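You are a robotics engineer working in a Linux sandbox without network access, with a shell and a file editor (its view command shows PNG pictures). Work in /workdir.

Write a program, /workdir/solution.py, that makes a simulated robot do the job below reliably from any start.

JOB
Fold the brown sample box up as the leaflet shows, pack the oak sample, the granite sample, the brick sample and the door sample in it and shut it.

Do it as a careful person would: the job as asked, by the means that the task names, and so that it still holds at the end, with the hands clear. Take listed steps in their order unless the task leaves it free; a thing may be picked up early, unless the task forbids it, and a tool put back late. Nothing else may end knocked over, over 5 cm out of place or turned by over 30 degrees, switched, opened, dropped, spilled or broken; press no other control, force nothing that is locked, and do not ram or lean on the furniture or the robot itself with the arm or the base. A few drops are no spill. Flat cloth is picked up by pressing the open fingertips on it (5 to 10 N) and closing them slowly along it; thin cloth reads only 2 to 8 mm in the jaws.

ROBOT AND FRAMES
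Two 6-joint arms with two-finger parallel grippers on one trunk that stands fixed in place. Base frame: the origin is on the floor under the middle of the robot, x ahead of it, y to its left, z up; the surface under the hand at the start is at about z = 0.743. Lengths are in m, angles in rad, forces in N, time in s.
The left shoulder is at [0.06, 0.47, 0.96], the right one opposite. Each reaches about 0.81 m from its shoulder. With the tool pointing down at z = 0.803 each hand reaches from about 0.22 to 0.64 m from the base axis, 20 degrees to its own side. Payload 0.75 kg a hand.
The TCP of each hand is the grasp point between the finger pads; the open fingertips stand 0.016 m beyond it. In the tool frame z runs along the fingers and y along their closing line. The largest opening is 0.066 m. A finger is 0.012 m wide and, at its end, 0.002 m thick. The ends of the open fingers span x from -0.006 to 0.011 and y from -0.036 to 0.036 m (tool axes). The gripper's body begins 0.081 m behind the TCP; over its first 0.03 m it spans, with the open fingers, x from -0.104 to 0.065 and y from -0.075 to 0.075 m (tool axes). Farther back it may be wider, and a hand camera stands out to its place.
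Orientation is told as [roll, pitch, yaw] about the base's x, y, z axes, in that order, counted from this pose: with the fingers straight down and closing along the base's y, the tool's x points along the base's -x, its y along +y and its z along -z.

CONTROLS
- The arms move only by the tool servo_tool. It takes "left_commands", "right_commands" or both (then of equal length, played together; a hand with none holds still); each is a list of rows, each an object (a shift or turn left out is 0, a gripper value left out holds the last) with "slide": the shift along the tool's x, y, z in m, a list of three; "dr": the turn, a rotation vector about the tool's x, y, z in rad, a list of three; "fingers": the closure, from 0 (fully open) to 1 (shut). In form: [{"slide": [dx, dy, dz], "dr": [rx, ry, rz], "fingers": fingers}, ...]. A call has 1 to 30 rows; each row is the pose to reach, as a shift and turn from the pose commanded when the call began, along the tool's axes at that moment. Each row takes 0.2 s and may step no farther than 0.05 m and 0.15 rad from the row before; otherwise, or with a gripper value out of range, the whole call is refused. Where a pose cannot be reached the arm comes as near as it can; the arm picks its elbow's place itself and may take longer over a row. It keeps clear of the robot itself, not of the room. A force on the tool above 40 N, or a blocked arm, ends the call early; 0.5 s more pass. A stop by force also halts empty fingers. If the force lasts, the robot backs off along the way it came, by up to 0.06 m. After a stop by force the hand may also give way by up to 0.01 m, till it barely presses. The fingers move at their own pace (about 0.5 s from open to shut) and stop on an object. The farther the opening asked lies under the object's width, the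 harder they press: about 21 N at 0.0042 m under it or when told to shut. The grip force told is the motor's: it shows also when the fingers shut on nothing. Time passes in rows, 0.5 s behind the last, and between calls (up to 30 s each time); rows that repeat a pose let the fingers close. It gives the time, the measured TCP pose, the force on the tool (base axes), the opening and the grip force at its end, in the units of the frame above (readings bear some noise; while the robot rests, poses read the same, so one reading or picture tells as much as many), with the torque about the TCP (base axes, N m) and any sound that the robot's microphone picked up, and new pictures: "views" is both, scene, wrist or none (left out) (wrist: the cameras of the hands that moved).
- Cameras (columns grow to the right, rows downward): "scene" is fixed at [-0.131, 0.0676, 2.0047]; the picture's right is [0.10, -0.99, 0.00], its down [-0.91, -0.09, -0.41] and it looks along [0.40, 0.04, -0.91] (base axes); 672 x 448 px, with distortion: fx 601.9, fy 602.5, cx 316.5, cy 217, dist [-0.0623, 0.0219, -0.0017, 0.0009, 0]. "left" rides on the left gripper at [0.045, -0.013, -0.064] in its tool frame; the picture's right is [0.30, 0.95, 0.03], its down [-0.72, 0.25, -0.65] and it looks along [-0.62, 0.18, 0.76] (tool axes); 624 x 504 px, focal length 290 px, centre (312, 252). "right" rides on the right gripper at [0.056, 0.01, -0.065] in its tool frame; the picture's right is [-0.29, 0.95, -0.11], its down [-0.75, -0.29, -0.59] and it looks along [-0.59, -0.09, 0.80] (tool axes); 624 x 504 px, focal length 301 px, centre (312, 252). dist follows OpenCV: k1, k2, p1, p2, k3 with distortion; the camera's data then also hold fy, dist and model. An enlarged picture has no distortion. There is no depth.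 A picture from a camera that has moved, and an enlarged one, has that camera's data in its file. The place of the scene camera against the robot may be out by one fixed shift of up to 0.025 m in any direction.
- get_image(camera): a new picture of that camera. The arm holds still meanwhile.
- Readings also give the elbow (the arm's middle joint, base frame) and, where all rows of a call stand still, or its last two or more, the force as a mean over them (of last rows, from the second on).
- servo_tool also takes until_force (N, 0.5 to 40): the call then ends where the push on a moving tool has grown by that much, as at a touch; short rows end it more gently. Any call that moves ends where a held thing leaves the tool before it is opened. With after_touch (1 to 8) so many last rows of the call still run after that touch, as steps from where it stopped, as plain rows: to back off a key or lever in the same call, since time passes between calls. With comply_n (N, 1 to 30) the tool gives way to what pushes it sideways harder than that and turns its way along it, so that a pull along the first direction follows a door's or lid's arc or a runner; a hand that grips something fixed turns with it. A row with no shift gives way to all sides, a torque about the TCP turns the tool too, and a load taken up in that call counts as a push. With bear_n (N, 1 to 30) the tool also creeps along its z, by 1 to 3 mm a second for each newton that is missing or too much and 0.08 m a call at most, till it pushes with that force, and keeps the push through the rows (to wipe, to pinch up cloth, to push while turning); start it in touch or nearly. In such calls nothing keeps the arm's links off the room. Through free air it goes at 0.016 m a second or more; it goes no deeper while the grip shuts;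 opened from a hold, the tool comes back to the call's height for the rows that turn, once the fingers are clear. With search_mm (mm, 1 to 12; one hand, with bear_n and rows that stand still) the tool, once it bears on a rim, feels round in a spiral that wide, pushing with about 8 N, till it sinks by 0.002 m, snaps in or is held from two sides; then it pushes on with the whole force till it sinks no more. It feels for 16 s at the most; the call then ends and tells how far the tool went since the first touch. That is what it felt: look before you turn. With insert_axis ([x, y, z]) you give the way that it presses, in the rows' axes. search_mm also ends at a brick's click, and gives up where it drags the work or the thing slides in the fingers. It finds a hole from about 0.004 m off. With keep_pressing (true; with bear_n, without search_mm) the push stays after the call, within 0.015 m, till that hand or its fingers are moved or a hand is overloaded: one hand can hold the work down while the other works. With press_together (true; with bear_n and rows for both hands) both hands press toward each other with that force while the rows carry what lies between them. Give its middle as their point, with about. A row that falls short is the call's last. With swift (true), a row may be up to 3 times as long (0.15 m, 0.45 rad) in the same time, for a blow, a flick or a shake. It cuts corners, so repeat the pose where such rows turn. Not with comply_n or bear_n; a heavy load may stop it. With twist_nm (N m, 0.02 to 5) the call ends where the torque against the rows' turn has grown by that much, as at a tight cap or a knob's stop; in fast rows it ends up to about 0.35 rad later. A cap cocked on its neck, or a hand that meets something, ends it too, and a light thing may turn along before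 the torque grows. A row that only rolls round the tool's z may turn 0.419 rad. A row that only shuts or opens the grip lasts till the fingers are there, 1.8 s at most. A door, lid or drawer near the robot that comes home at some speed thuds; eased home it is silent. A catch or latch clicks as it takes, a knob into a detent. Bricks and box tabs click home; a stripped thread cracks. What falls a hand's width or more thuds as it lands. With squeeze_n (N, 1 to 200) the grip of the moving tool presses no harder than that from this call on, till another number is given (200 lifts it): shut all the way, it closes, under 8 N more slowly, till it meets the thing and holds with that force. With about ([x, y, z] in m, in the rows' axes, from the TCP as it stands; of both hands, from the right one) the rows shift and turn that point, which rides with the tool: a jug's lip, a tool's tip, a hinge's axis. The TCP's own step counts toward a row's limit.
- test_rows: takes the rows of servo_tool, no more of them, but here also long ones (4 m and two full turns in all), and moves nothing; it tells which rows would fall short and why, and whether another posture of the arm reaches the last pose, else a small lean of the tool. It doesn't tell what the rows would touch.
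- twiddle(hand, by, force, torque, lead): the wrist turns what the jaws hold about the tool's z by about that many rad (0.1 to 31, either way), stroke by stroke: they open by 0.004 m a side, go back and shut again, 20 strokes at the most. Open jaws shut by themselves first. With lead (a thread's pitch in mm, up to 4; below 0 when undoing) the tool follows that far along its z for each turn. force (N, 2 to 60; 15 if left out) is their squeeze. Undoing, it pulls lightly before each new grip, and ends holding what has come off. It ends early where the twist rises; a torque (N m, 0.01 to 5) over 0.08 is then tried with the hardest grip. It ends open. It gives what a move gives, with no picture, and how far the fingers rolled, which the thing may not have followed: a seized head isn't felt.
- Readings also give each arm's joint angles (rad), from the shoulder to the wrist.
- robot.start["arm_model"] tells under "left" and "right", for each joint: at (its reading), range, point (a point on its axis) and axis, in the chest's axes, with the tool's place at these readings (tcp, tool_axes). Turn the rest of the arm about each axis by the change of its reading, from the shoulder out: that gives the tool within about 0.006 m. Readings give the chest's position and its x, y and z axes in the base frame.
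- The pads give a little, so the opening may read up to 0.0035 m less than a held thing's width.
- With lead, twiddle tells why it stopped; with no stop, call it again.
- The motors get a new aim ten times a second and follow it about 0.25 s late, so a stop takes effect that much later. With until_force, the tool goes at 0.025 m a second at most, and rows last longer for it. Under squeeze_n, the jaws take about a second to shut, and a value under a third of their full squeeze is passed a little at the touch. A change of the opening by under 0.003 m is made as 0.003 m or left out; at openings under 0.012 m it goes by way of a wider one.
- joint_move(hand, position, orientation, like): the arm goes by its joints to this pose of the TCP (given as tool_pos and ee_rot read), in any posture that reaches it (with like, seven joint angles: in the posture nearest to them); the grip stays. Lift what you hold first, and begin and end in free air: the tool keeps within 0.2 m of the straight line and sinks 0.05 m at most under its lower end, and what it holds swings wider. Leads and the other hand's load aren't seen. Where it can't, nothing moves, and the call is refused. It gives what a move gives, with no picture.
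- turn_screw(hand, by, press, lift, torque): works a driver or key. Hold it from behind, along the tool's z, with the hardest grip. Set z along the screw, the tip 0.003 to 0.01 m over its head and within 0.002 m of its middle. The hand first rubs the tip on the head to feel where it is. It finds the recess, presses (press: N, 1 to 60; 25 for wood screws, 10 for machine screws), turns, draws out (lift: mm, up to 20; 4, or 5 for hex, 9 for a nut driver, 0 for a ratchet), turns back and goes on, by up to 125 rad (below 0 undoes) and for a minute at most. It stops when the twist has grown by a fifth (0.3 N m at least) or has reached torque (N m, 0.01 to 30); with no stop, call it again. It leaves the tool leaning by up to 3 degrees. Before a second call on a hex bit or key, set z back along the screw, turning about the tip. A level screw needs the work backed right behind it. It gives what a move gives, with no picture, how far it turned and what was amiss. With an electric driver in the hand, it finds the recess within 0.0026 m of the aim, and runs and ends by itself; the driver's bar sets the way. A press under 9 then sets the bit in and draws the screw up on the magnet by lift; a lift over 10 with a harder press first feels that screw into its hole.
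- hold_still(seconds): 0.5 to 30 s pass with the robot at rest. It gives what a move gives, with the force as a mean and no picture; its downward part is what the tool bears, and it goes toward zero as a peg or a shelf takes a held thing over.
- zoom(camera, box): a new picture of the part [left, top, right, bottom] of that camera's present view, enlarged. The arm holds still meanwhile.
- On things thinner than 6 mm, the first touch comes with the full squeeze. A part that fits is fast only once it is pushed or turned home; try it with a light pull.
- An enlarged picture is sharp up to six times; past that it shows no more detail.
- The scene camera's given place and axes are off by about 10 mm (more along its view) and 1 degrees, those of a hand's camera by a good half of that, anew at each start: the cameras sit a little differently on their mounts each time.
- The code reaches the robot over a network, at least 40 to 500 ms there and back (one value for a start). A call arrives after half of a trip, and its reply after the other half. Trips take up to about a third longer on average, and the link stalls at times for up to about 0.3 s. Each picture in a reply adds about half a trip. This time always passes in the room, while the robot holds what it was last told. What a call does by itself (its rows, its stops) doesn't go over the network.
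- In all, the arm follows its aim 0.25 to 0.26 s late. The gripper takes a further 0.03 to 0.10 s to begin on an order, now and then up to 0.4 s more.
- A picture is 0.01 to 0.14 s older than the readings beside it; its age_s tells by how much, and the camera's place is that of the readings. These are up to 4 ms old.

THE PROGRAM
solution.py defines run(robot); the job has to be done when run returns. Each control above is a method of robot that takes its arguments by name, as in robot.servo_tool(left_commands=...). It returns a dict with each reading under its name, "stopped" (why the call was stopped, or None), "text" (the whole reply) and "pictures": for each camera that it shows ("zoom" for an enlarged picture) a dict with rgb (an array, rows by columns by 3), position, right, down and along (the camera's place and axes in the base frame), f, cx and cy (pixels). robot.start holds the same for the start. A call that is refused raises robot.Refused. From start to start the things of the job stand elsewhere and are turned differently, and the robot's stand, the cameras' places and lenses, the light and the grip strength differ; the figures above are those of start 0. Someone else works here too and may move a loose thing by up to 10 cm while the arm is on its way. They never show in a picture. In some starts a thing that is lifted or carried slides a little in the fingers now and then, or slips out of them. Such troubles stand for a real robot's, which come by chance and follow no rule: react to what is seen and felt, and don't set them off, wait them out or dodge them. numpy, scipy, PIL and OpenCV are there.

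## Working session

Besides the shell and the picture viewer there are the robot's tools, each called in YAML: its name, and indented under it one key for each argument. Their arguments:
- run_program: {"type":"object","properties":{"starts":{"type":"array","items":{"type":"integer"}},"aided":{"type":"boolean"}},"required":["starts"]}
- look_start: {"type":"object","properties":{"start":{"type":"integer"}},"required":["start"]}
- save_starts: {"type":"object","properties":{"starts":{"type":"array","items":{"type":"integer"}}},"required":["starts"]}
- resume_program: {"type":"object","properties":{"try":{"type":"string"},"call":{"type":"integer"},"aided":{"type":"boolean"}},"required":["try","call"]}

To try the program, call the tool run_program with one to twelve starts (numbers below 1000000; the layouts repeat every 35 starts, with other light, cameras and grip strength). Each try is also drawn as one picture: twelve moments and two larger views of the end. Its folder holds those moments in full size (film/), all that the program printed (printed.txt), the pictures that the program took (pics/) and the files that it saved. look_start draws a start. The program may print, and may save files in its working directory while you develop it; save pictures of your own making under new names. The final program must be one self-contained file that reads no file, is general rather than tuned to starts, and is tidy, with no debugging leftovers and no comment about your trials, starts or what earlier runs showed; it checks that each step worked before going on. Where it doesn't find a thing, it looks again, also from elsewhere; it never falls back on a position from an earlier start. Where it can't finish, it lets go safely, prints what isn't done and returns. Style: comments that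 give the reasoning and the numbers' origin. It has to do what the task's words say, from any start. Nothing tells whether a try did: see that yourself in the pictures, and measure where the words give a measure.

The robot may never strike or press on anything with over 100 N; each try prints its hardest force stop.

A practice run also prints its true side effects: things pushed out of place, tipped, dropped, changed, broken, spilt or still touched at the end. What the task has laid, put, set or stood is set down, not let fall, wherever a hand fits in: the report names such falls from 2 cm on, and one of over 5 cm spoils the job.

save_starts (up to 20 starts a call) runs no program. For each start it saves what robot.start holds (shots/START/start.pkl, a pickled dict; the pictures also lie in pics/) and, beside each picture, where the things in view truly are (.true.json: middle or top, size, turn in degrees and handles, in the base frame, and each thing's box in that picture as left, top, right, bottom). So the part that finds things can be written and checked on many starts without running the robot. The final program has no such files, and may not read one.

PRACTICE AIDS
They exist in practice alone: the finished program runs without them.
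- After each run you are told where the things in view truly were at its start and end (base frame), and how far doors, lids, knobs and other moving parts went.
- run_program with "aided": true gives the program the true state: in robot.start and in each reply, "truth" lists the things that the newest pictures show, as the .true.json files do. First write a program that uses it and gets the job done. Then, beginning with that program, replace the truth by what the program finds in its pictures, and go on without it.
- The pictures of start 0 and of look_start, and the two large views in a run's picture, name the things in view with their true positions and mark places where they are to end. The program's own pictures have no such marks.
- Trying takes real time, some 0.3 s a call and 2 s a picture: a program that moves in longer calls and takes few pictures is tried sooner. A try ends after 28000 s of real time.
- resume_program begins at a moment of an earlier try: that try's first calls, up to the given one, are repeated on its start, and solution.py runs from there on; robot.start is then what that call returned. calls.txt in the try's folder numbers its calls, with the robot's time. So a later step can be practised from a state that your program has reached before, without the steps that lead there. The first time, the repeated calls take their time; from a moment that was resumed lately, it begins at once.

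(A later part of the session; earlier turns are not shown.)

```bash
cd /workdir && cat src/pa_folding.py; cat tmp/stub208.py; cat tmp/stub.py; cat dev/d.py
```

```text
# ---------------------------------------------------------------------------------------------------------- folding

LEANS = (0, -8, 8, -16, 16, -24, 24)


def joined(stages, count=None):
    """A plan made of a fold's stages, or of the first so many."""
    return lambda box, style: sum(stages(box, style)[:count], [])


def swept(box, name):
    """The box's corners while one of its flaps comes upright."""
    return np.concatenate([box.folded({name: angle}).corners() for angle in (55, 70, 90)])


class Folder(Placer):
    """The ways of folding.  The box weighs next to nothing, so in each the table takes the counter force."""

    def lean_share(self, style):
        """Which fingertip bears the hand: 1 for the outer one alone, -1 for the inner one."""
        axes, force = self.left.at()[:3, :3], self.left.reading("ft_force")
        torque = 1e3 * self.left.reading("torque") - np.cross(TIP_BEYOND_TCP * axes[:, 2], force)
        return torque @ np.cross(style.flip * axes[:, 1], Z) / max(force[2], 12) / (self.left.opening() / 2)

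    def hangs(self, name, height):
        """Whether a flap's outline fits clearly better to a box at this height than to one on the table."""
        view = self.picture(self.left)
        view.seek_card(self.left.card_colour)
        low, high = (measure([view], Box(self.box.values, self.box.z + up), [name], 20, 5) for up in (0, height))
        return high.share > max(low.share + 0.1, 0.8)

    def pry_up(self, name):
        """Start a flap that lies flat.  One fingertip stands behind its crease, the other on the table at its
        edge; they squeeze, and as the hand leans over the crease, friction takes the edge along."""
        arm, width, press = self.left, PANELS[name].width, 22
        wide = min(WIDEST, width + 14)
        tilt = -np.degrees(CARD / wide) - 1

        def way(box, style, tilt, opening, grip=None, press=press):
            foot = (width + 4.5 - wide - max(tilt, 0) / 15, CARD / 2 + opening * sin(max(-5 - tilt, 0)))
            return Way(across(box.crease(name), style, foot, 90 + tilt, -opening / 2), grip, press)

        def plan(box, style):
            ways = [way(box, style, t, wide) for t in (tilt, 15, 30, 45)]
            return [Way(raised(ways[0].pose, 25), wide, box=swept(box, name))] + ways

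        style = self.approach(plan, LEANS[:5])
        at = partial(way, self.box, style)
        arm.squeeze = 15
        arm.move(raised(at(tilt, wide).pose, 10), pace=6)
        arm.settle()
        arm.bear([at(tilt, wide, press=3)], -99, 10, pace=4)
        # The outer fingertip lands first.  Lean back till the inner one bears most: then both are down.  It must
        # bear 25 N, or its friction (0.6) cannot hold the squeeze.
        for _ in range(10):
            arm.bear([at(tilt, wide)], 26, 28, pace=4, planted=True)
            share = self.lean_share(style)
            if share > -0.35:
                tilt += 0.8 + 0.6 * min(share, 1)
            elif arm.reading("ft_force")[2] > 23:
                break
        arm.bear([at(tilt, wide - d, width - 3) for d in (1, 3, 4.5, 4.5, 4.5)], 26, 28, per_call=5, planted=True)
        held = arm.opening()
        self.expect({name: 18})
        for tilt in np.r_[tilt + np.arange(1.5, 12, 2), np.linspace(tilt + 15, 44, 7)]:
            arm.bear([at(tilt, held)], *((25, 27) if tilt < 15 else (21, 23)), planted=True)
            if arm.opening() < width - 2:  # A fingertip has slipped.
                break
        if arm.reading("grasp_force") > 4:
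            self.let_creep()
        # The flap is eased back before it is let go, or it would kick the box away.
        arm.follow(sweep(lambda tilt, press: at(tilt, held, None, press), [(tilt, press - 3), (tilt / 2, 6)], 6),
                   planted=True)
        arm.follow([Way(raised(arm.aim(), 3), WIDEST)] * 3 + [Way(raised(arm.aim(), 40))] * 2, pace=8)
        if self.hangs(name, 40):  # The crease has nipped the inner fingertip.  Rocking onto the outer one frees it.
            arm.follow(sweep(at, [(tilt / 2, WIDEST, WIDEST, 0), (10, 27, 27, 4), (-18, 27, 27, 12)]), pace=8)
            arm.rise(30, pace=8)

    def bend(self, name, top):
        """Pull a started flap upright between the closing fingers, and bend it over to the angle top."""
        arm, width = self.left, PANELS[name].width

        def stages(box, style):
            crease, start = box.crease(name), min(box[name], 90)
            depth = min(16, width * sin(start) - 3)
            radius = width - depth

            def wedge(angle, spare):
                # The outer finger lies against the flap's edge, the inner one's tip on its face.  Friction keeps
                # the edge from sliding, so the hand has to rise with it.
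                opening = CARD + depth / np.tan(np.radians(angle))
                tip = polar(width, angle, CARD / 2) - (0, depth)
                return Way(across(crease, style, tip, 90, min(opening, WIDEST - spare) / 2), spare and opening + spare)

            def over(angle, direction, opening, grip, press):
                return Way(across(crease, style, polar(radius, angle, CARD / 2), direction, opening / 2), grip, press)

            # Leaning past 147 degrees, the hand would touch the table.  To go farther it opens and stands up
            # again, and its upper fingertip alone presses the flap down.
            spare, rest = 12 if start < 60 else 28, KEEPS * top + 4
            firm = (top, top, CARD, 0, 4) if top <= 147 else (141, 141, CARD, 0, 4)
            onward = [[firm, (rest, rest, CARD, 0, 0)]] if top <= 147 else [
                [firm, (145, 120, 20, 20, 7), (150, 100, 26, 26, 8), (top, 92, 26, 26, 8)],
                [(top, 92, 26, 26, 8), (140, 100, 26, 26, 5), (120, 110, 20, 20, 2), (rest, rest, 20, 20, 0)]]
            return ([Way(raised(wedge(start, spare).pose, 25), wedge(start, spare).width, box=swept(box, name))],
                    sweep(wedge, [(start, spare)] + [(start, 0)] * 2, 3) + sweep(wedge, [(start, 0), (90, 0)], 20),
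                    sweep(over, [(90, 90, CARD, 0, 0), firm]), *(sweep(over, keys) for keys in onward))

        style = self.approach(joined(stages), LEANS)
        _, upright, *onward, back = stages(self.box, style)
        arm.settle()
        self.expect({name: KEEPS * top})
        arm.squeeze = 22  # Squeezed harder, the flap would be driven into the table like a strut.
        arm.follow(upright, pace=6)
        self.pinch(thickest=8)
        # A side's ears will catch on the flat walls beside them, and stay bent back by some 9 degrees.
        self.box = self.box.folded({ear: -9 for ear in CREASES if PANELS[ear].parent == name})
        for ways in onward:
            arm.follow(ways)
            self.let_creep()
        arm.follow(back)
        arm.let_go(34, 35)

    def turn_ear(self, name, top):
        """Take an ear from above and turn it in.  The right hand rests on the box, which would turn along."""
        def stages(box, style):
            crease, start = box.crease(name), box[name]
            up = np.sign(crease[2, 1])

            def way(angle, above=0, grip=0):
                return Way(crease @ turn(Y, -angle) @ hand_pose((33, up * (11 + above), 0), -up * Y, style.flip * Z),
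                           grip, 2 * (grip == 0))

            return ([way(start, 30, 28), way(start, 0, 28)],
                    sweep(way, [[start], [top]], 28), sweep(way, [[top], [KEEPS * top + 3]], 10))

        arm, style = self.left, self.approach(joined(stages), steadied=True)
        down, round_, back = stages(self.box, style)
        arm.follow(down, pace=8)
        arm.settle(2)
        self.pinch()
        self.expect({name: KEEPS * top})
        arm.follow(round_)
        self.let_creep()
        arm.follow(back)
        arm.let_go(30, 35)
        self.stop_steadying()

    def tip_forward(self):
        """Crease the front wall by tipping the box over on it.  The grip on the near side is only a pivot: the
        hand drags it forward over the crease and presses down beyond it.  The hand cannot lean aside here; where
        its reach is short, the box is tipped less far by the style's lean."""
        def stages(box, style):
            crease, side, corners = box.crease("front wall"), box.crease("near side"), box.corners()
            along = (inv(crease) @ side)[1, 3]

            def way(tilt, direction, drag, press, lift=0):
                motion = crease @ shift((drag, 0, lift)) @ turn(Y, tilt)
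                back = crease[:3, :3] @ (cos(direction), 0, sin(direction))
                return Way(hand_pose(moved(motion, (-16, along, 41)) - 13 * back, -back, style.flip * crease[:3, 1]),
                           0, press, moved(motion @ inv(crease), corners))

            # At the end the hand's body just clears the side's edge.
            tilt, direction = 92 - style.lean, 46 + style.lean
            ways = sweep(way, [(0, 108, 0, 0), (20, 73, 15, 3), (45, 53, 30, 16), (24 + tilt / 2, direction, 35, 16),
                               (tilt, direction, 35, 8)])
            hold = turn(side[:3, 1], 90 - box["near side"], side[:3, 3]) @ ways[0].pose
            past_platform = np.concatenate([low.box for low in ways[3:5]])
            # The grip creeps up the side by as much as 8 mm, so the hand ends that much higher.  Leaning back past
            # 128 degrees, its body would strike the back ear.
            return ([Way(hold @ shift(-45 * Z), 28, box=past_platform), Way(hold)], ways,
                    sweep(way, [(tilt, direction, 35, 8, 0), (50, 88, 35, 0, 0), (4, 128, 35, 0, 8)]))

        arm, style = self.left, self.approach(joined(stages), (0, 16))
        down, over, back = stages(self.box, style)
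        arm.follow(down, pace=8)
        arm.settle()
        self.pinch()
        self.box.values[:2] = moved(self.box.pose, -35 * Y)[:2]
        self.expect({"front wall": KEEPS * (90 - style.lean)})
        arm.bear(over, -99, 22, per_call=4)
        self.let_creep()
        arm.bear(back, -99, 26, per_call=8)
        arm.fingers(28)
        arm.rise(60, pace=12)

    def roll_front(self):
        """Stand the front wall against the ears, roll the inner wall over them and click its tabs home."""
        def stages(box, style):
            crease, wall = box.crease("front wall"), box["front wall"]
            inner = wall + box["wall top"] + box["inner wall"]

            def way(finger, wall, inner, reach, direction, opening, drag=-4, press=0):
                # One fingertip (1: the outer, -1: the inner) lies on the inner wall, this reach from its crease.
                tip = polar(55, wall) + polar(7, min(inner, 168)) + polar(reach, inner, CARD / 2) - (drag, 0)
                return Way(across(crease, style, tip, direction, finger * opening / 2),
                           opening * (opening > CARD), press)

            def pinching(height, direction, opening, grip, press):
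                return Way(across(crease, style, (0, height), direction, opening / 2), grip, press)

            upright, curled = max(inner, 100), (92, 162, 12, 162, CARD, -10, 8)
            return ([way(1, wall, inner, reach, inner, CARD, 0)._replace(width=30) for reach in (70, 12)],
                    # Curl it over in the grip, till it slopes so little that a fingertip does not slide on it.  Only
                    # then is the wall's foot pressed down, or it would stick before it is under the wall's top.
                    sweep(partial(way, 1), [(wall, inner, 12, inner, CARD, 0, 0),
                                            *((92, a, 12, a, CARD, -22, 0) for a in (upright, 162)), curled], 10),
                    # The outer finger presses it level while the inner one slips out from under it.  It presses
                    # close to the two creases, so that the first bends too: else the tabs would stay too high.
                    sweep(partial(way, 1, 92), [curled[1:6], (178, 11, 152, 32, -4), (184, 11, 115, 60, -4),
                                                (184, 11, 62, 60, -4), (184, 11, 62, 13, -4), (184, 11, 88, 13, -4)]),
                    # The inner finger takes over, the outer one steps down behind the wall, and both close.  The
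                    # card has by then slid out under the fingertip by some 10 mm.
                    sweep(partial(way, -1, 92), [(182, 34, 90, 13, -14), (186, 34, 118, 13, -14),
                                                 (186, 34, 110, 66, -14), (187, 34, 72, 66, -14)]),
                    sweep(partial(way, -1, 92), [(187, 34, 72, 66, -14, 5), (192, 29, 75, 42, -5, 5),
                                                 (215, 31, 88, 37, 0, 6), (230, 35, 90, 32, 0, 6)])
                    + sweep(pinching, [(31, 90, 32, 32, 5), (18, 96, 27, 27, 2)], 6),
                    sweep(pinching, [(18, 96, 27, 27, 2), (15, 98, 20, 0, 2), (15, 90, 10, 0, 4)], 6),
                    # Leaning in and pressing, the inner fingertip drags the tabs down into their slots.
                    sweep(pinching, [(15, 90, 10, 0, 4), (13, 98, 10, 0, 6), (5, 98, 10, 0, 6), (5, 99, 10, 0, 6),
                                     (13, 90, 10, 0, 2)], 4),
                    sweep(pinching, [(13, 90, 18, 18, 0)] * 2 + [(19, 90, 18, 18, 0)] + [(19, 90, 10, 0, 0)] * 2, 3))

        arm, style = self.left, self.approach(joined(stages), LEANS)
        reach, curl, level, change, lower, close, seat, new_grip = stages(self.box, style)
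        arm.follow(reach, pace=8)
        arm.settle()
        self.pinch()
        self.expect(*({"front wall": a, "wall top": b, "inner wall": c}
                      for a, b, c in ((90, 80, 100), (45, 25, 35), (48, 40, 5), (52, 45, 55))))
        arm.follow(curl)
        arm.keep_height(level, 10)
        arm.keep_height(change, 9)
        arm.bear(lower, -99, 28, per_call=6)
        self.let_creep()
        arm.bear(close, -99, 28, per_call=6)
        self.pinch(5, 14)
        for way in seat + (new_grip + seat) * 3:
            if arm.clicks < 2:
                arm.bear([way], -99, 24)
        arm.let_go(44, 70)

    def swing_tray(self, *angles):
        """Take the tray by its front wall and swing it about the back wall's crease to each of these angles."""
        def stages(box, style):
            def way(angle, press):
                tilted = box.folded({"bottom": angle})
                return Way(across(tilted.crease("front wall"), style, (-3.5, 25), 90), 0, press, tilted.corners())

            keys = [(angle, 3 * (angle > 60)) for angle in (box["bottom"], *angles)]
            hold = way(*keys[0]).pose
            return [Way(hold @ shift(-50 * Z), 50), Way(hold)], *(sweep(way, ends, 12) for ends in zip(keys, keys[1:]))

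        arm, style = self.left, self.approach(joined(stages), LEANS)
        down, *creasing, last = stages(self.box, style)
        arm.follow(down, pace=8)
        self.pinch(6, 12)
        self.expect({"bottom": angles[-1], "back wall": 0 if angles[-1] else 35})
        for ways in creasing:
            arm.follow(ways)
            self.let_creep()
        arm.follow(last)
        arm.let_go(44, 60)

    def close_lid(self):
        """Swing the lid over with the fingers astride the tuck's fold, squeeze the tuck under so that it passes
        inside the front wall, and press the lid home.  The right hand keeps the box from sliding meanwhile."""
        def stages(box, style):
            crease, wall = box.crease("back wall"), box["back wall"] - 3

            def way(wall, lid, direction, opening, depth, press):
                # The outer fingertip lies on the lid at this depth behind the fold, aside from the right hand.
                tip = polar(55.1, wall) + polar(153.5, lid, CARD / 2) - polar(depth, max(direction, lid))
                return Way(across(crease, style, tip, direction, opening / 2, -48 * style.flip), opening, press,
                           box.folded({"back wall": wall, "lid": lid - wall}).corners())

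            def squeezed(lid, tuck):
                return 88, lid, lid + tuck / 2 - 88, 66 * cos(tuck / 2), 31, 0

            lid = wall + box["lid"]
            first = (wall, lid, np.interp(lid, (32, 70, 96, 120, 150), (75, 105, 125, 125, 86)), 66, 20, 0)
            keys = [(70, 70, 105, 66, 20, 0), (94, 94, 125, 66, 20, 1), (94, 120, 125, 66, 20, 2),
                    (91, 138, 110, 66, 16, 0), (91, 150, 86, 66, 16, 1), (89, 150, 91, 59, 31, 1),
                    squeezed(152, 85), squeezed(154, 110), squeezed(166, 110)]
            ways = sweep(way, [first] + [key for key in keys if key[1] > min(lid, 149)], 10)
            return ([Way(ways[0].pose @ shift(-75 * Z), WIDEST), ways[0]], ways,
                    sweep(way, [keys[-1], (88, 166, 133, 27, 31, 0), keys[-1]], 5),
                    sweep(way, [keys[-1], (88, 168, 115, 46, 31, 2)]),
                    sweep(way, [(88, 168, 115, 46, 31, 2), (88, 174, 100, 55, 31, 5), (90, 181, 100, 60, 31, 12)]))

        def landed():  # The tuck's edge should by then be 10 mm below the top of the wall.
            return (arm.at() - arm.aim())[2, 3] > 5

        arm, style = self.left, self.approach(joined(stages, 4), LEANS, steadied=True)
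        reach, swing, tighter, ease, home = stages(self.box, style)
        arm.follow(reach, pace=10)
        self.expect(*({"back wall": a, "lid": b, "tuck": c}
                      for a, b, c in ((89, 92, 88), (85, 80, 88), (65, 60, 68), (50, 50, 66), (42, 25, 64))))
        arm.bear(swing, -99, 22, per_call=10)
        if landed():
            arm.follow(tighter)
        if landed():
            raise Setback("the tuck has landed on the front wall")
        arm.follow(ease)
        self.stop_steadying()
        arm.bear(home, -99, 22, per_call=6)
        self.let_creep()
        arm.rise(60, pace=8)
import sys; sys.path.insert(0,'/workdir/dev')
import sol, harness, numpy as np
from sol import *
def prep(j):
    j.left.clicks=2; j.room.samples.clear(); j.focus=40*Z
    for x,y,row,l,w in ((-37,-28,-1,70,44),(38,-28,-1,62,43),(36,28,1,64,42),(-42,32,1,72,49)):
        s=Sample(np.r_[x,y,0,l,w,20.5],CARD); j.packed.append(Packed(s,Slot(l,x,row),s.corners()))
    shut=Job.shut
    def again(j):
        if j.box['back wall']+j.box['lid']<120 and not j.__dict__.get('done'): j.focus=(-25,0,20); j.pack(4); j.done=1
        shut(j)
    Job.shut=again
    follow=Arm.follow
    def f(a,ways,*x,**k):
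        follow(a,ways,*x,**k); P=harness.P
        if 'close_lid' in (sys._getframe(1).f_code.co_name,sys._getframe(3).f_code.co_name) and j.__dict__.get('done'):
            j.picture(a); j.scene()
            P.say('spy',*['%s%.0f'%(k,P.ang.get(k,-1)) for k in ('bw','l','lf','rlw','llw')],(a.at()-a.aim())[:3,3].round(),a.reading('ft_force').round(),P.truth['brown sample box']['centre'][1])
    Arm.follow=f
ang={'front wall':89.5,'wall top':82,'inner wall':97,'far side':89.5,'near side':89.5,'far front ear':90,'near front ear':90,'far back ear':89,'near back ear':89,'back wall':87,'lid':86,'far wing':92,'near wing':95,'tuck':90}
run=harness.adopt(sol,'110_start208',2,((380,262,15),ang),99,prep)
steps=Job.steps
Job.steps=lambda j:[None,None]+list(steps(j))[20:]
import sys; sys.path.insert(0,'/workdir/dev')
import sol, harness
run=harness.main(sol)
from show import *
from replay import *
d='runs/107_start208'
# each picture alone: fit the box, then find the samples relative to it
for f,pl in (('1039_left',None),('1050_left',(380,262,15)),('1052_left',(380,262,15)),('1130_left',(380,255,15))):
    if pl is None: continue
    p=picture(d,f); v=View(p,camera_pose(p)); v.clear[:]=v.rgb.max(-1)>0
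    ang={'front wall':89.5,'wall top':82,'inner wall':97,'far side':89.5,'near side':89.5,'far front ear':90,'near front ear':90,'far back ear':88,'near back ear':88,'back wall':36,'far wing':92,'near wing':95,'tuck':64}
    if f[:4]=='1130': ang.update({'lid':50,'back wall':40})
    B=Box(np.r_[pl,np.zeros(len(CREASES))],749.5).folded(ang)
    v.seek_card(np.median(v.rgb[(warmth(v.rgb)>np.percentile(warmth(v.rgb),75))],0) if 0 else v.colours_round(B)[0])
    B=search([v],search([v],B,50,10,5,2),6,2,2,1)
    fit=refine([v],B,np.r_[20,20,5,np.zeros(len(CREASES))],(12,0.05)); v.eye=fit.eyes[0]; B=fit.thing
    print(f,fit.share,fit.points,B.values[:3].round())
    # rectify at oak's top
    g=grid(np.arange(-110,110,.5),np.arange(-100,100,.5),[26]).reshape(440,400,3)
    im=np.clip(v.value(v.rgb,moved(B.pose,g))*1.8,0,255).astype(np.uint8)[...,::-1].copy()
    for y in (-73,-69): cv2.line(im,((y+100)*2,0),((y+100)*2,440),(0,255,255),1)
    for x in (-85,85): cv2.line(im,(0,(x+110)*2),(400,(x+110)*2),(0,255,255),1)
    cv2.imwrite(f'tmp/r{f[:4]}.png',im)
cv2.imwrite('tmp/o.png',np.hstack([cv2.imread(f'tmp/r{n}.png') for n in (1050,1052,1130)]))
```

```bash
cd /workdir && ls runs | tail -8; tail -60 runs/112_start208/log.txt | cut -c1-220; cat dev/harness.py
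```

```text
107_start208
107_start209
107_start210
108_start208
109_start208
110_start208
111_start208
112_start208
6 2459s  look 382 260 14.8 (d2,-2,-0 t0) fw=89/90 wt=82/82 iw=97/97 bw=87/87 l=86/86 lf=90/92 rs=89/89 ls=90/89 rfe=90 lfe=90 rbe=89/89 lbe=89/89 rlw=92/92 llw=95/96 n395 0.97 F5
6 2459s  shut 
6 2459s   is_shut 
10 2467s    look 382 259 14.8 (d2,-3,-0 t0) n350 0.99 F6
10 2467s    lid_gap 6
10 2467s   close_lid 
10 2467s    choose [382. 259.  15.] 0 1 lee 23
31 2519s    SETBACK in close_lid the tuck has landed on the front wall
31 2519s  let_go 
41 2552s  look 434 179 7.0 (d1,-1,0 t0) bw=52/50 l=50/52 lf=62/63 ls=85/89 n369 0.93 F20
41 2552s  pack 4
41 2552s   recheck_front_row 
45 2566s    look 434 179 7.1 (d1,-1,0 t0) bw=52/28 l=50/80 ls=88/89 lfe=90/90 n292 0.82 F5
45 2566s    tray [-36. -47.] 0.89
45 2566s   draw [404. 129.  14.] [400.5 147.1 751.3]
45 2566s    SETBACK in draw a sample lies out of reach
45 2566s  let_go 
54 2588s  SETBACK in look the box does not look as it should
54 2588s  let_go 
62 2609s  look 434 178 7.2 (d1,-2,0 t0) bw=38/37 l=49/50 n826 0.93 F8
62 2609s  pack 4
62 2609s   find_samples 
66 2620s    look 434 180 7.1 (d1,-0,0 t0) bw=33/36 l=54/50 lf=60/64 n348 0.88 F4
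66 2620s    tray [-37. -47.] 0.91
78 2657s   draw [403. 128.  14.] [400.5 147.5 751.3]
78 2657s    SETBACK in draw a sample lies out of reach
78 2657s  let_go 
84 2671s  look 435 178 7.0 (d2,-2,-0 t0) bw=30/36 lf=64/63 n335 0.86 F3
84 2671s  pack 4
84 2671s   find_samples 
88 2680s    look 435 178 6.9 (d2,-2,-0 t0) bw=31/29 l=50/55 lf=64/92 n302 0.85 F3
88 2680s    tray [-38. -45.] 0.91
100 2717s   draw [403. 129.  14.] [401.4 145.9 751.3]
100 2717s    SETBACK in draw a sample lies out of reach
100 2717s  let_go 
106 2732s  look 435 178 7.0 (d2,-2,0 t0) bw=33/35 l=47/47 lf=64/63 n308 0.86 F3
106 2732s  pack 4
106 2732s   find_samples 
110 2740s    look 435 178 7.0 (d2,-2,0 t0) bw=36/32 l=45/45 llw=81/96 n320 0.89 F3
110 2740s    tray [-37. -45.] 0.90
122 2778s   draw [404. 129.  14.] [401.5 146.  751.3]
122 2778s    SETBACK in draw a sample lies out of reach
122 2778s  FAILED Traceback (most recent call last):
  File "/workdir/dev/harness.py", line 141, in go
    for P.step,(_,f) in list(enumerate(P.job.steps()))[step:until]: keep(); P.job.attempt(_,f)
                                                                            ~~~~~~~~~~~~~^^^^^
  File "/workdir/dev/sol.py", line 2124, in attempt
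    raise GiveUp(reason)
sol.GiveUp: a sample lies out of reach

"""Development wrapper: logs calls, truth and states; resumes from saved states."""
import sys, pickle, glob, time, traceback, functools, copy
import numpy as np
np.set_printoptions(precision=1,suppress=True,linewidth=220)
P=None
def _proxy(): return P
SHORT={'bottom':'b','front wall':'fw','wall top':'wt','inner wall':'iw','back wall':'bw','lid':'l','tuck':'lf','far side':'rs','near side':'ls','far front ear':'rfe','near front ear':'lfe','far back ear':'rbe','near back ear':'lbe','far wing':'rlw','near wing':'llw'}
class Proxy:
    def __init__(s,robot): s.r=robot; s.start=robot.start; s.n=0; s.log=[]; s.truth={}; s.ang={}; s.last=robot.start; s.fmax=0; s.txt=open('log.txt','w'); s.states=[]; s.meas=[]; s.depth=0
    def __reduce__(s): return _proxy,()
    def say(s,*a): a=[{k:round(v) for k,v in x.items() if abs(v)>1} if isinstance(x,dict) else x for x in a]; print(s.n,'%.0fs'%s.last['t'],' '*s.depth,*a,file=s.txt,flush=True)
    def __getattr__(s,name):
        if name.startswith('__'): raise AttributeError(name)
        f=getattr(s.r,name)
        if name=='Refused': return f
        def call(**kw):
            try: r=f(**kw)
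            except s.r.Refused as e: s.say('REFUSED',name,str(e)[:200]); raise
            s.n+=1
            if 'left_tool_pos' in r: s.last=r; s.fmax=max(s.fmax,np.linalg.norm(r['left_ft_force']))
            e={k:v for k,v in r.items() if k!='pictures'}; e['call']=name; e['n']=s.n; e['pictures']={c:{k:v for k,v in p.items() if k!='rgb'} for c,p in r.get('pictures',{}).items()}
            for c,p in r.get('pictures',{}).items(): p['id']=(s.n,c)
            if hasattr(s,'job'): e['at']=s.job.left.aim(); e['st']={h:(a.command.copy(),a.q.copy(),a.drift.copy(),kw.get(h+'_commands',[None])[-1],len(kw.get(h+'_commands',[]))) for h in ('left','right') for a in [getattr(s.job,h)]}
            s.log.append(e)
            for o in r.get('truth') or []:
                s.truth[o['name']]=o
                if 'now' in o: s.ang[''.join(w[0] for w in o['name'].split()[3:])]=o['now']
            if r.get('stopped'): s.say('STOP',r['stopped'][:110])
            for l in r['text'].split('\n'):
                if 'heard' in l or 'reach' in l: s.say('!',l[:170])
            return r
        return call
def fmt(a):
    if isinstance(a,(float,np.floating)): return '%.1f'%a
    if isinstance(a,np.ndarray) and a.shape==(4,4): return str(a[:3,3].round())
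    if hasattr(a,'values') and not callable(a.values): return str(a.values[:3].round())
    if callable(a): return ''
    if isinstance(a,(tuple,list)): return ' '.join(map(fmt,a))
    return str(a)[:40]
def state(job):
    b=job.box; T=P.truth.get('brown sample box'); L=P.__dict__.setdefault('shown',{}); o=[]
    for n,k in SHORT.items():
        v=(b[n],P.ang.get(k,np.nan))
        if max(abs(np.nan_to_num(np.subtract(v,L.get(n,(0,0))))))>2: L[n]=np.nan_to_num(v); o.append('%s=%.0f/%.0f'%(k,*v))
    return ' '.join(['%.0f %.0f %.1f'%tuple(b.values[:3])]+(['(d%.0f,%.0f,%.0f t%s)'%(*(b.values[:3]-[T['centre'][0]*1e3,T['centre'][1]*1e3,T['yaw']]),T.get('tilt'))] if T else [])+o).replace('/nan','')
def nearest(s):
    o=[(np.linalg.norm(np.array(o['centre'][:2])*1e3-s.values[:2]),n,o) for n,o in P.truth.items() if n.endswith('sample') and 'goal' not in n]
    if not o: return ''
    d,n,o=min(o,key=lambda x:x[0]); return '%s d%s %.0f size%s'%(n[:5],(s.values[:2]-np.array(o['centre'][:2])*1e3).round(),(s.values[2]-o['yaw']+90)%180-90,np.array(o.get('size',0))*1e3) if d<40 else '-'
def instrument(M):
    def traced(cls,name,after=None,before=True):
        f=getattr(cls,name,None)
        if f is None: return
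        @functools.wraps(f)
        def g(*a,**k):
            if before: P.say(name,fmt([getattr(x,'side',x) for x in a[1:]])); P.depth+=1
            try: r=f(*a,**k)
            except M.Setback as e:
                if not hasattr(e,'told'): e.told=1; P.say('SETBACK in',name,str(e)[:100])
                raise
            finally: P.depth-=before
            if after: after(r,*a)
            return r
        setattr(cls,name,g)
    def looked(r,job,*a): P.say('look',state(job),'n%d %.2f F%.0f'%(P.fit.points,P.fit.share,P.fmax)); P.fmax=0; keep()
    def measured(r,views,box,*a): P.fit=r if P.__dict__.get('fitn')!=P.n or r.points*r.share**3>P.fit.points*P.fit.share**3 else P.fit; P.fitn=P.n; P.meas.append(dict(n=P.n,share=r.share,points=r.points,views=[(v.lens,v.eye,np.packbits(v.clear>0)) for v in views],box=(box.values.copy(),box.z),args=a,out=r.thing.values.copy(),ang=dict(P.ang),truth=dict(P.truth)))
    for n in [n for c in M.Job.__mro__[:-1] for n,f in vars(c).items() if callable(f) and n[0]!='_' and n not in ('steps','over_slots','hangs','pinch','steady','stop_steadying','withdraw','lid_gap','expect','rests','best_rest','free_round','from_box','room_for','in_tray','hemmed_in','under_tuck','look_in_tray','count_as_packed','release','reach_for','handle','let_creep','lean_share','work','park','travel','picture','scene','view_from','look','hover','handles','choose','approach','for_samples','samples_in','sight_blank','touch_blank','find_blank','attempt')]: traced(M.Job,n)
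    traced(M.Job,'look',looked,False); traced(M,'measure',measured,False)
    traced(M,'in_place',lambda r,*a:r<.8 and P.say('in_place %.2f'%r),False)
    traced(M,'fit_sample',lambda r,*a:P.say('sample',r.thing.values,r.points,'%.2f'%r.share,M.is_sample(r,.5),nearest(r.thing)),False)
    traced(M,'find_in_tray',lambda r,v,b,s:P.say('tray',M.moved(M.inv(b.pose),r[0].pose[:3,3])[:2].round(),'%.2f'%r[1]),False)
    traced(M.Job,'hangs',lambda r,*a:P.say('hangs',r,' '.join('%.2f(%d)'%(m['share'],m['points']) for m in P.meas[-2:]),'t%s'%P.truth['brown sample box'].get('tilt')),False)
    traced(M.Job,'take',lambda r,j,a,*b:P.say('took dz %.1f'%(a.at()-a.aim())[2,3]),False)
    traced(M.Arm,'bear',lambda r,*a:None,False)
    traced(M.Room,'choose',lambda r,*a:P.say('choose',r[0].round(),*r[1],'lee %.0f'%r[2]),False)
    traced(M,'lid_rise',lambda r,*a:P.say('lid_gap',r),False)
    traced(M,'sighting_of',lambda r,*a:r or P.say('no sighting'),False)
    traced(M,'find_leaflet',lambda r,*a:P.say('leaflet',fmt(r)),False)
def keep():
    j=copy.copy(P.job)
    for k in ('sightings','scene_view'): j.__dict__.pop(k,None)
    P.states.append((P.n,P.last['t'],np.array(P.last['left_tool_pos']),P.step,pickle.dumps(j),dict(P.ang)))
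def main(M,until=99,extra=None,step=None):
    instrument(M)
    def run(robot):
        global P; P=Proxy(robot); P.step=0; t0=time.time()
        if robot.start['t']<.5: P.job=M.Job(P)
        else:
            for f in sorted(glob.glob('/workdir/runs/*/states.pkl'))[::-1]:
                m=[s for s in pickle.load(open(f,'rb')) if abs(robot.start['t']-s[1])<1.5 and abs(s[2]-robot.start['left_tool_pos']).max()<.002]
                if m: P.n,_,_,P.step,j,P.ang=m[-1]; P.job=pickle.loads(j); break
        for k,v in vars(M.Job(P)).items() if 'left' in robot.start.get('pictures',{}) and 'right' in robot.start['pictures'] else dict(outcomes=[{}],packed=[],carried=None).items(): P.job.__dict__.setdefault(k,v)
        for a in (P.job.left,P.job.right): a.__dict__.setdefault('clicks',2*P.job.__dict__.get('front_locked',0))
        if step is not None: P.step=step
        try:
            for P.step,(_,f) in list(enumerate(P.job.steps()))[P.step:until]:
                if P.n: keep()
                P.job.attempt(_,f)
            P.step=max(P.step,min(until,len(list(P.job.steps())))); keep()
            if extra: extra(P.job,P)
            P.say('DONE',state(P.job))
        except Exception: P.say('FAILED',[(f.name,f.lineno) for f in traceback.extract_tb(sys.exc_info()[2]) if f.name!='g'][-5:],repr(sys.exc_info()[1])[:300])
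        finally:
            P.say('real %.0fs cpu %.0fs'%(time.time()-t0,time.process_time()))
            for n in ('log','states','meas'): pickle.dump(getattr(P,n),open(n+'.pkl','wb'))
    return run
def spy(M):
    """Pictures with truth all through the roll."""
    roll=M.Job.roll_front; follow=M.Arm.follow
    def peek(job):
        a=job.left; v=job.picture(a); v.seek_card(a.card_colour); T=P.truth; o=a.opening()
        b=T['brown sample box']; true=M.lying([b['centre'][0]*1e3,b['centre'][1]*1e3,b['yaw']],job.box.z)
        if P.off is None: P.off=job.box.pose@M.inv(true); P.crease=job.box.crease('front wall')
        C=M.inv(P.crease); loc=lambda n:M.moved(C@P.off,np.array(T['brown sample box '+n]['centre'])*1e3)[0]
        tips=M.moved(C@a.at(),[[0,o/2,0],[0,-o/2,0]])[:,::2]
        if P.flip is None: P.flip=1 if tips[0,0]>tips[1,0] else -1
        tips=tips[::P.flip]; aim=M.moved(C@a.aim(),[0,0,0])[::2]
        P.say('spy %.0f %.0f %.0f'%tuple(P.ang.get(k,-1) for k in ('fw','wt','iw')),'foot %.0f top %.0f seen %.0f'%(M.moved(C@P.off@true,[0,-81.5,0])[0],loc('wall top'),0),'out',tips[0].round(),'in',tips[1].round(),'dz %.0f F %.0f'%(tips.mean(0)[1]-aim[1],a.reading('ft_force')[2]),'t%s'%b.get('tilt'))
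    def f(a,ways,*x,**k):
        follow(a,ways,*x,**k)
        if P.__dict__.get('rolling') and sys._getframe(1).f_code.co_name in ('roll_front','keep_height','bear'):
            P.count+=1
            if P.count<=3 or P.count%EVERY==0 and P.count<32: peek(P.job)
    def r(job):
        P.rolling,P.off,P.flip,P.count=True,None,None,0
        try: return roll(job)
        finally: P.rolling=False
    M.Job.roll_front=r; M.Arm.follow=f
EVERY=2
def adopt(M,run,step,box,until=99,prepare=None):
    """Go on from a moment of an unaided try, with the calibration of a logged try on the same start."""
    instrument(M)
    def go(robot):
        global P; P=Proxy(robot)
        P.job=pickle.loads([s for s in pickle.load(open(f'/workdir/runs/{run}/states.pkl','rb')) if s[3]==step][0][4])
        for a in (P.job.left,P.job.right): a.reply=robot.start; a.restart()
        P.job.box.values[:3]=box[0]; P.job.box=P.job.box.folded(box[1]); P.step=step
        try:
            if prepare: prepare(P.job)
            P.job.look()
            for P.step,(_,f) in list(enumerate(P.job.steps()))[step:until]: keep(); P.job.attempt(_,f)
            P.say('DONE',state(P.job))
        except Exception: P.say('FAILED',traceback.format_exc()[-600:])
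        finally:
            for n in ('log','states','meas'): pickle.dump(getattr(P,n),open(n+'.pkl','wb'))
    return go
```

```bash
cd /workdir && cat dev/show.py | head -30; cat src/p6_room.py; ls runs | grep ^106
```

```text
import sys; sys.path[:0]=['/workdir/dev','/workdir']
from sol import *; import pickle, json, glob, time
from mont import mont
np.set_printoptions(precision=1,suppress=True,linewidth=220)
def draw(view,*things,ev=False):
    im=np.clip(view.rgb[...,::-1]*1.3,0,255).astype(np.uint8).copy()
    if ev: im=np.dstack([(127+127*view.evidence).astype(np.uint8)]*3)
    im[view.clear==0]=im[view.clear==0]//2+np.uint8([40,0,40])
    for t,col in zip(things,[(0,255,0),(0,0,255),(255,255,0),(0,255,255)]*9):
        for u in view.pixels(moved(t.pose,Outline(view,t,4).points(t))):
            if abs(u).max()<5000: cv2.circle(im,(int(round(u[0]*8)),int(round(u[1]*8))),10,col,-1,cv2.LINE_AA,3)
    return im
def shot(i):
    T={}
    for c in ('left','right','scene'):
        for o in json.load(open(f'/workdir/shots/{i}/pics/000_{c}.true.json'))['things']: T[o['name']]=o
    b=T['brown sample box']
    return pickle.load(open(f'/workdir/shots/{i}/start.pkl','rb')),Box(np.r_[np.array(b['centre'][:2])*1e3,b['yaw'],np.zeros(15)],b['foot_top_z'][0]*1e3),T
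def samples_of(T,z): return [Sample([*np.array(o['centre'][:2])*1e3,o['yaw'],*np.array(o['size'])*1e3],z) for n,o in T.items() if n.endswith('sample') and 'goal' not in n]
import harness
def rundir(r): return sorted(glob.glob('/workdir/runs/%s'%r) or glob.glob('/workdir/runs/%s*'%r))[0]
def load(r,n=10**9):
    d=rundir(r); S=pickle.load(open(d+'/states.pkl','rb')); S=[s for s in S if s[0]<=n] or S[:1]
    return pickle.load(open(d+'/log.pkl','rb')),(pickle.loads(S[-1][4]) if S else None)
def pics(r,L):
    """log number -> (camera, picture)"""
    d=rundir(r); J={}
    for f in sorted(glob.glob(d+'/pics/*.png')):
        if '/000_' not in f: J.setdefault(f.split('_')[-1][:-4],[]).append(f)
    out={}
# --------------------------------------------------------------------------------------------------------- planning

# Joint ranges to plan in: short of the stops, of a stretched elbow and of a straight wrist, which flips.
EASY_LOW, EASY_HIGH = np.array([-2.9, -1.7, -1.05, -2.4, 0.2, -2.9]), np.array([2.9, 1.15, 1.47, 2.4, 2.1, 2.9])
# A step can be done with the hand leaning along the crease, and with either finger outermost.
Style = namedtuple("Style", "lean flip")
Choice = namedtuple("Choice", "place style leeway")


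def across(crease, style, point, direction, offset=0.0, along=0.0):
    """The pose of a hand that closes across a crease.  Seen along the crease, the hand stands in this direction
    from its fingertips, and the point lies offset from the middle between them, toward the smaller angles."""
    back, out = np.array([cos(direction), 0, sin(direction)]), np.array([sin(direction), 0, -cos(direction)])
    return crease @ hand_pose(np.array([point[0], along, point[1]]) - offset * out,
                              -back * cos(style.lean) - Y * sin(style.lean), style.flip * out)


def slant(poses):
    return np.degrees(np.arccos(np.clip(-poses[..., 2, 2], -1, 1)))


def sweep(make, keys, n=8):
    """Ways made from rows of values, with n even steps from each row to the next."""
    rows = [keys[0]] + [row for a, b in zip(keys, keys[1:]) for row in np.linspace(a, b, n + 1)[1:]]
    return [make(*row) for row in rows]


def forearm(arm, poses):
    """For each hand pose, where the elbow is and which way the forearm runs from it."""
    elbow = SHOULDER[arm.side] + Rotation.from_euler("ZY", posture(arm.side, poses)[:, :2]).apply(UPPER_ARM)
    return elbow[:, None], unit(poses[:, :3, 3] - HAND * poses[:, :3, 2] - elbow)[:, None]


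def forearm_gap(arm, poses, points):
    """For each hand pose, how far its set of points is from the forearm, which is some 70 mm thick."""
    elbow, along = forearm(arm, poses)
    points = points - elbow
    return norm(points - along * np.clip((points * along).sum(-1, keepdims=True), 0, FOREARM), axis=-1).min(-1) - 35


def balls(arm, poses):
    """For each hand pose, the middles of balls that make up the hand and the forearm."""
    elbow, along = forearm(arm, poses)
    return np.concatenate([moved(poses, HAND_BALLS), elbow + along * np.arange(100, FOREARM, 35)[:, None]], 1)


def body_gap(points):
    """How far points are, at least, from the robot's platform and from the arms' feet on it.  What stands too
    high under the platform jams there, so height counts fourfold."""
    x, y, z = np.moveaxis(points, -1, 0)
    from_axis = np.hypot(x - SHOULDER["left"][0], abs(y) - SHOULDER["left"][1])
    return np.minimum(np.maximum(x - PLATFORM_FRONT, np.maximum(z - PLATFORM_TOP, 4 * (PLATFORM_UNDER - z))),
                      np.maximum(from_axis - 120, abs(z - 910) - 90))


def hull_of(points):
    return cv2.convexHull(points[:, :2].astype(np.float32))[:, 0].astype(float)


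def depth_in(hull, points):
    """How far points are within a convex outline, seen from above."""
    inward = unit(np.roll(hull, -1, 0) - hull) @ [[0, 1], [-1, 0]]
    return (points[..., :2] @ inward.T - (hull * inward).sum(1)).min(-1)


def yielding(leeway):
    """Card gives way where it brushes against something, so the room that it lacks counts half."""
    return np.maximum(leeway, leeway / 2)


class Room:
    """What the hands and the box have to keep clear of, and how far the table is known to reach."""

    def __init__(self, blank):
        # The blank's rim may stand out a little over the table's edge.
        self.z, self.samples, self.ground = blank.z, [], 0.9 * blank.corners()[:, :2] + 0.1 * blank.values[:2]
        self.bears(self.ground)
        # Till it is found, the leaflet is taken to stand right behind the blank.
        self.leaflet = Leaflet([*moved(blank.pose, 165 * X)[:2], blank.values[2]], blank.z)

    def bears(self, points):
        """The table is convex, so it reaches at least round all that has been seen to stand on it."""
        self.ground = hull_of(np.r_[self.ground, points[:, :2]])

    def footing(self, points):
        return depth_in(self.ground, points)

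    def gap(self, points):
        """How far points are, at least, from the robot's body, the leaflet and the samples."""
        x, y, z = np.moveaxis(moved(inv(self.leaflet.pose), points), -1, 0)
        before = (z * LEAFLET_BACK - x * LEAFLET_UP) / np.hypot(LEAFLET_BACK, LEAFLET_UP)
        gaps = [body_gap(points), np.maximum(before, np.maximum(abs(y) - LEAFLET_HALF, z - LEAFLET_UP))]
        for sample in self.samples:
            x, y, z = np.moveaxis(abs(moved(inv(sample.pose), points)) - sample.values[3:] * (0.5, 0.5, 1), -1, 0)
            gaps.append(np.maximum(x, np.maximum(y, z)))
        return np.minimum.reduce(gaps)

    def leeway(self, arm, poses):
        """By how much a row of hand poses, or each of a stack of such rows, could be off before the hand comes
        within 10 mm of something or a joint leaves its easy range.  A radian counts as 150 mm."""
        q = posture(arm.side, poses) - arm.error[:6]
        swing = abs(np.diff(q, axis=-2)).max((-1, -2), initial=0)
        joints = np.minimum(np.minimum(q - EASY_LOW, EASY_HIGH - q).min((-1, -2)), 1.8 - swing)
        points = moved(poses, HAND_OUTLINE)
        on_table = points[..., 2:, 2].min((-1, -2)) < self.z + 2
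        # The robot stops a hand 15 mm from its body, and goes by the readings in that.
        near_body = hand_pose((260, SHOULDER[arm.side][1] / 2, PLATFORM_TOP))
        misread = chain(arm.side, arm.joints(near_body))[0] @ inv(near_body)
        away = poses[..., None, :3, 3] - near_body[:3, 3]
        gap = np.minimum(self.gap(points), body_gap(moved(misread, points - away) + away) - 5)
        return np.minimum(150 * joints, gap.min((-1, -2)) - 10) - 100 * on_table

    def standing(self, places, points):
        """The like for points of the box, in its own frame, with the box at these places."""
        def at(poses):
            return np.minimum(yielding(self.gap(moved(poses, points)).min(-1) - 6),
                              self.footing(moved(poses, PANELS["bottom"].pieces[0])).min(-1) + 10)

        return in_parts(at, lying(places, self.z))

    def choose(self, arm, box, plan, leans, other_leeway, places):
        """The place of the box and the style that leave a step the most leeway, and that leeway.  Beyond 15 mm
        more is no better; then it counts not to lean the hand and not to move the box, or not far.  Further needs
        are told by other_leeway(box's pose, hand's poses), which is asked only where it can matter."""
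        def worth(leeway):
            return min(3 * leeway, leeway, 15)

        def rim(corners):
            return moved(local, np.linspace(corners[:-2:2], corners[2::2], 3, endpoint=False).reshape(-1, 3))

        def some(ways):
            return [ways[k] for k in sorted(set(np.linspace(0, len(ways) - 1, 13).round().astype(int)))]

        here, local, shape = box.values[:3], inv(box.pose), box.corners()
        lifted = {k: rim(way.box) for k, way in enumerate(some(plan(box, Style(0, 1)))) if way.box is not None}
        places = np.r_[[here], places]
        room = np.minimum.reduce([self.standing(places, points) for points in [rim(shape), *lifted.values()]])
        for share in (0.25, 0.5, 0.75):  # The way there may be as tight as the present place.
            passing = self.standing(here + share * (places - here), rim(shape))
            room -= 100 * (passing < min(passing[0], 0) - 1)
        keep = (room > -10) | (np.arange(len(room)) == 0)
        places, room, options = places[keep], room[keep], []
        boxes = lying(places, self.z)
        effort = np.r_[0, 9 + 0.02 * norm((places - here)[1:] * (1, 1, 5), axis=1)]
        for style in map(Style._make, product(leans, (1, -1))):
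            ways = some(plan(box, style))
            poses = boxes[:, None] @ local @ np.array([way.pose for way in ways])
            pressing = moved(poses[:, [way.press > 0 for way in ways]], HAND_OUTLINE[:2])
            leeways = np.minimum.reduce(
                [room, in_parts(partial(self.leeway, arm), poses), self.footing(pressing).min((-1, -2), initial=99)]
                + [yielding(forearm_gap(arm, poses[:, k], moved(boxes, points))) for k, points in lifted.items()])
            options += zip(leeways, effort + 0.35 * abs(style.lean), places, poses, repeat(style))
        best, most = None, -np.inf
        for leeway, cost, place, poses, style in sorted(options, key=lambda option: option[1] - worth(option[0])):
            if worth(leeway) - cost <= most or best and leeway < -20:
                break
            leeway = min(leeway, other_leeway(lying(place, self.z), poses))
            if worth(leeway) - cost > most:
                best, most = Choice(place, style, leeway), worth(leeway) - cost
        return best
106_start194
106_start310
106_start311
106_start312
106_start313
106_start314
106_start315
106_start316
106_start317
106_start318
106_start319
106_start320
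```

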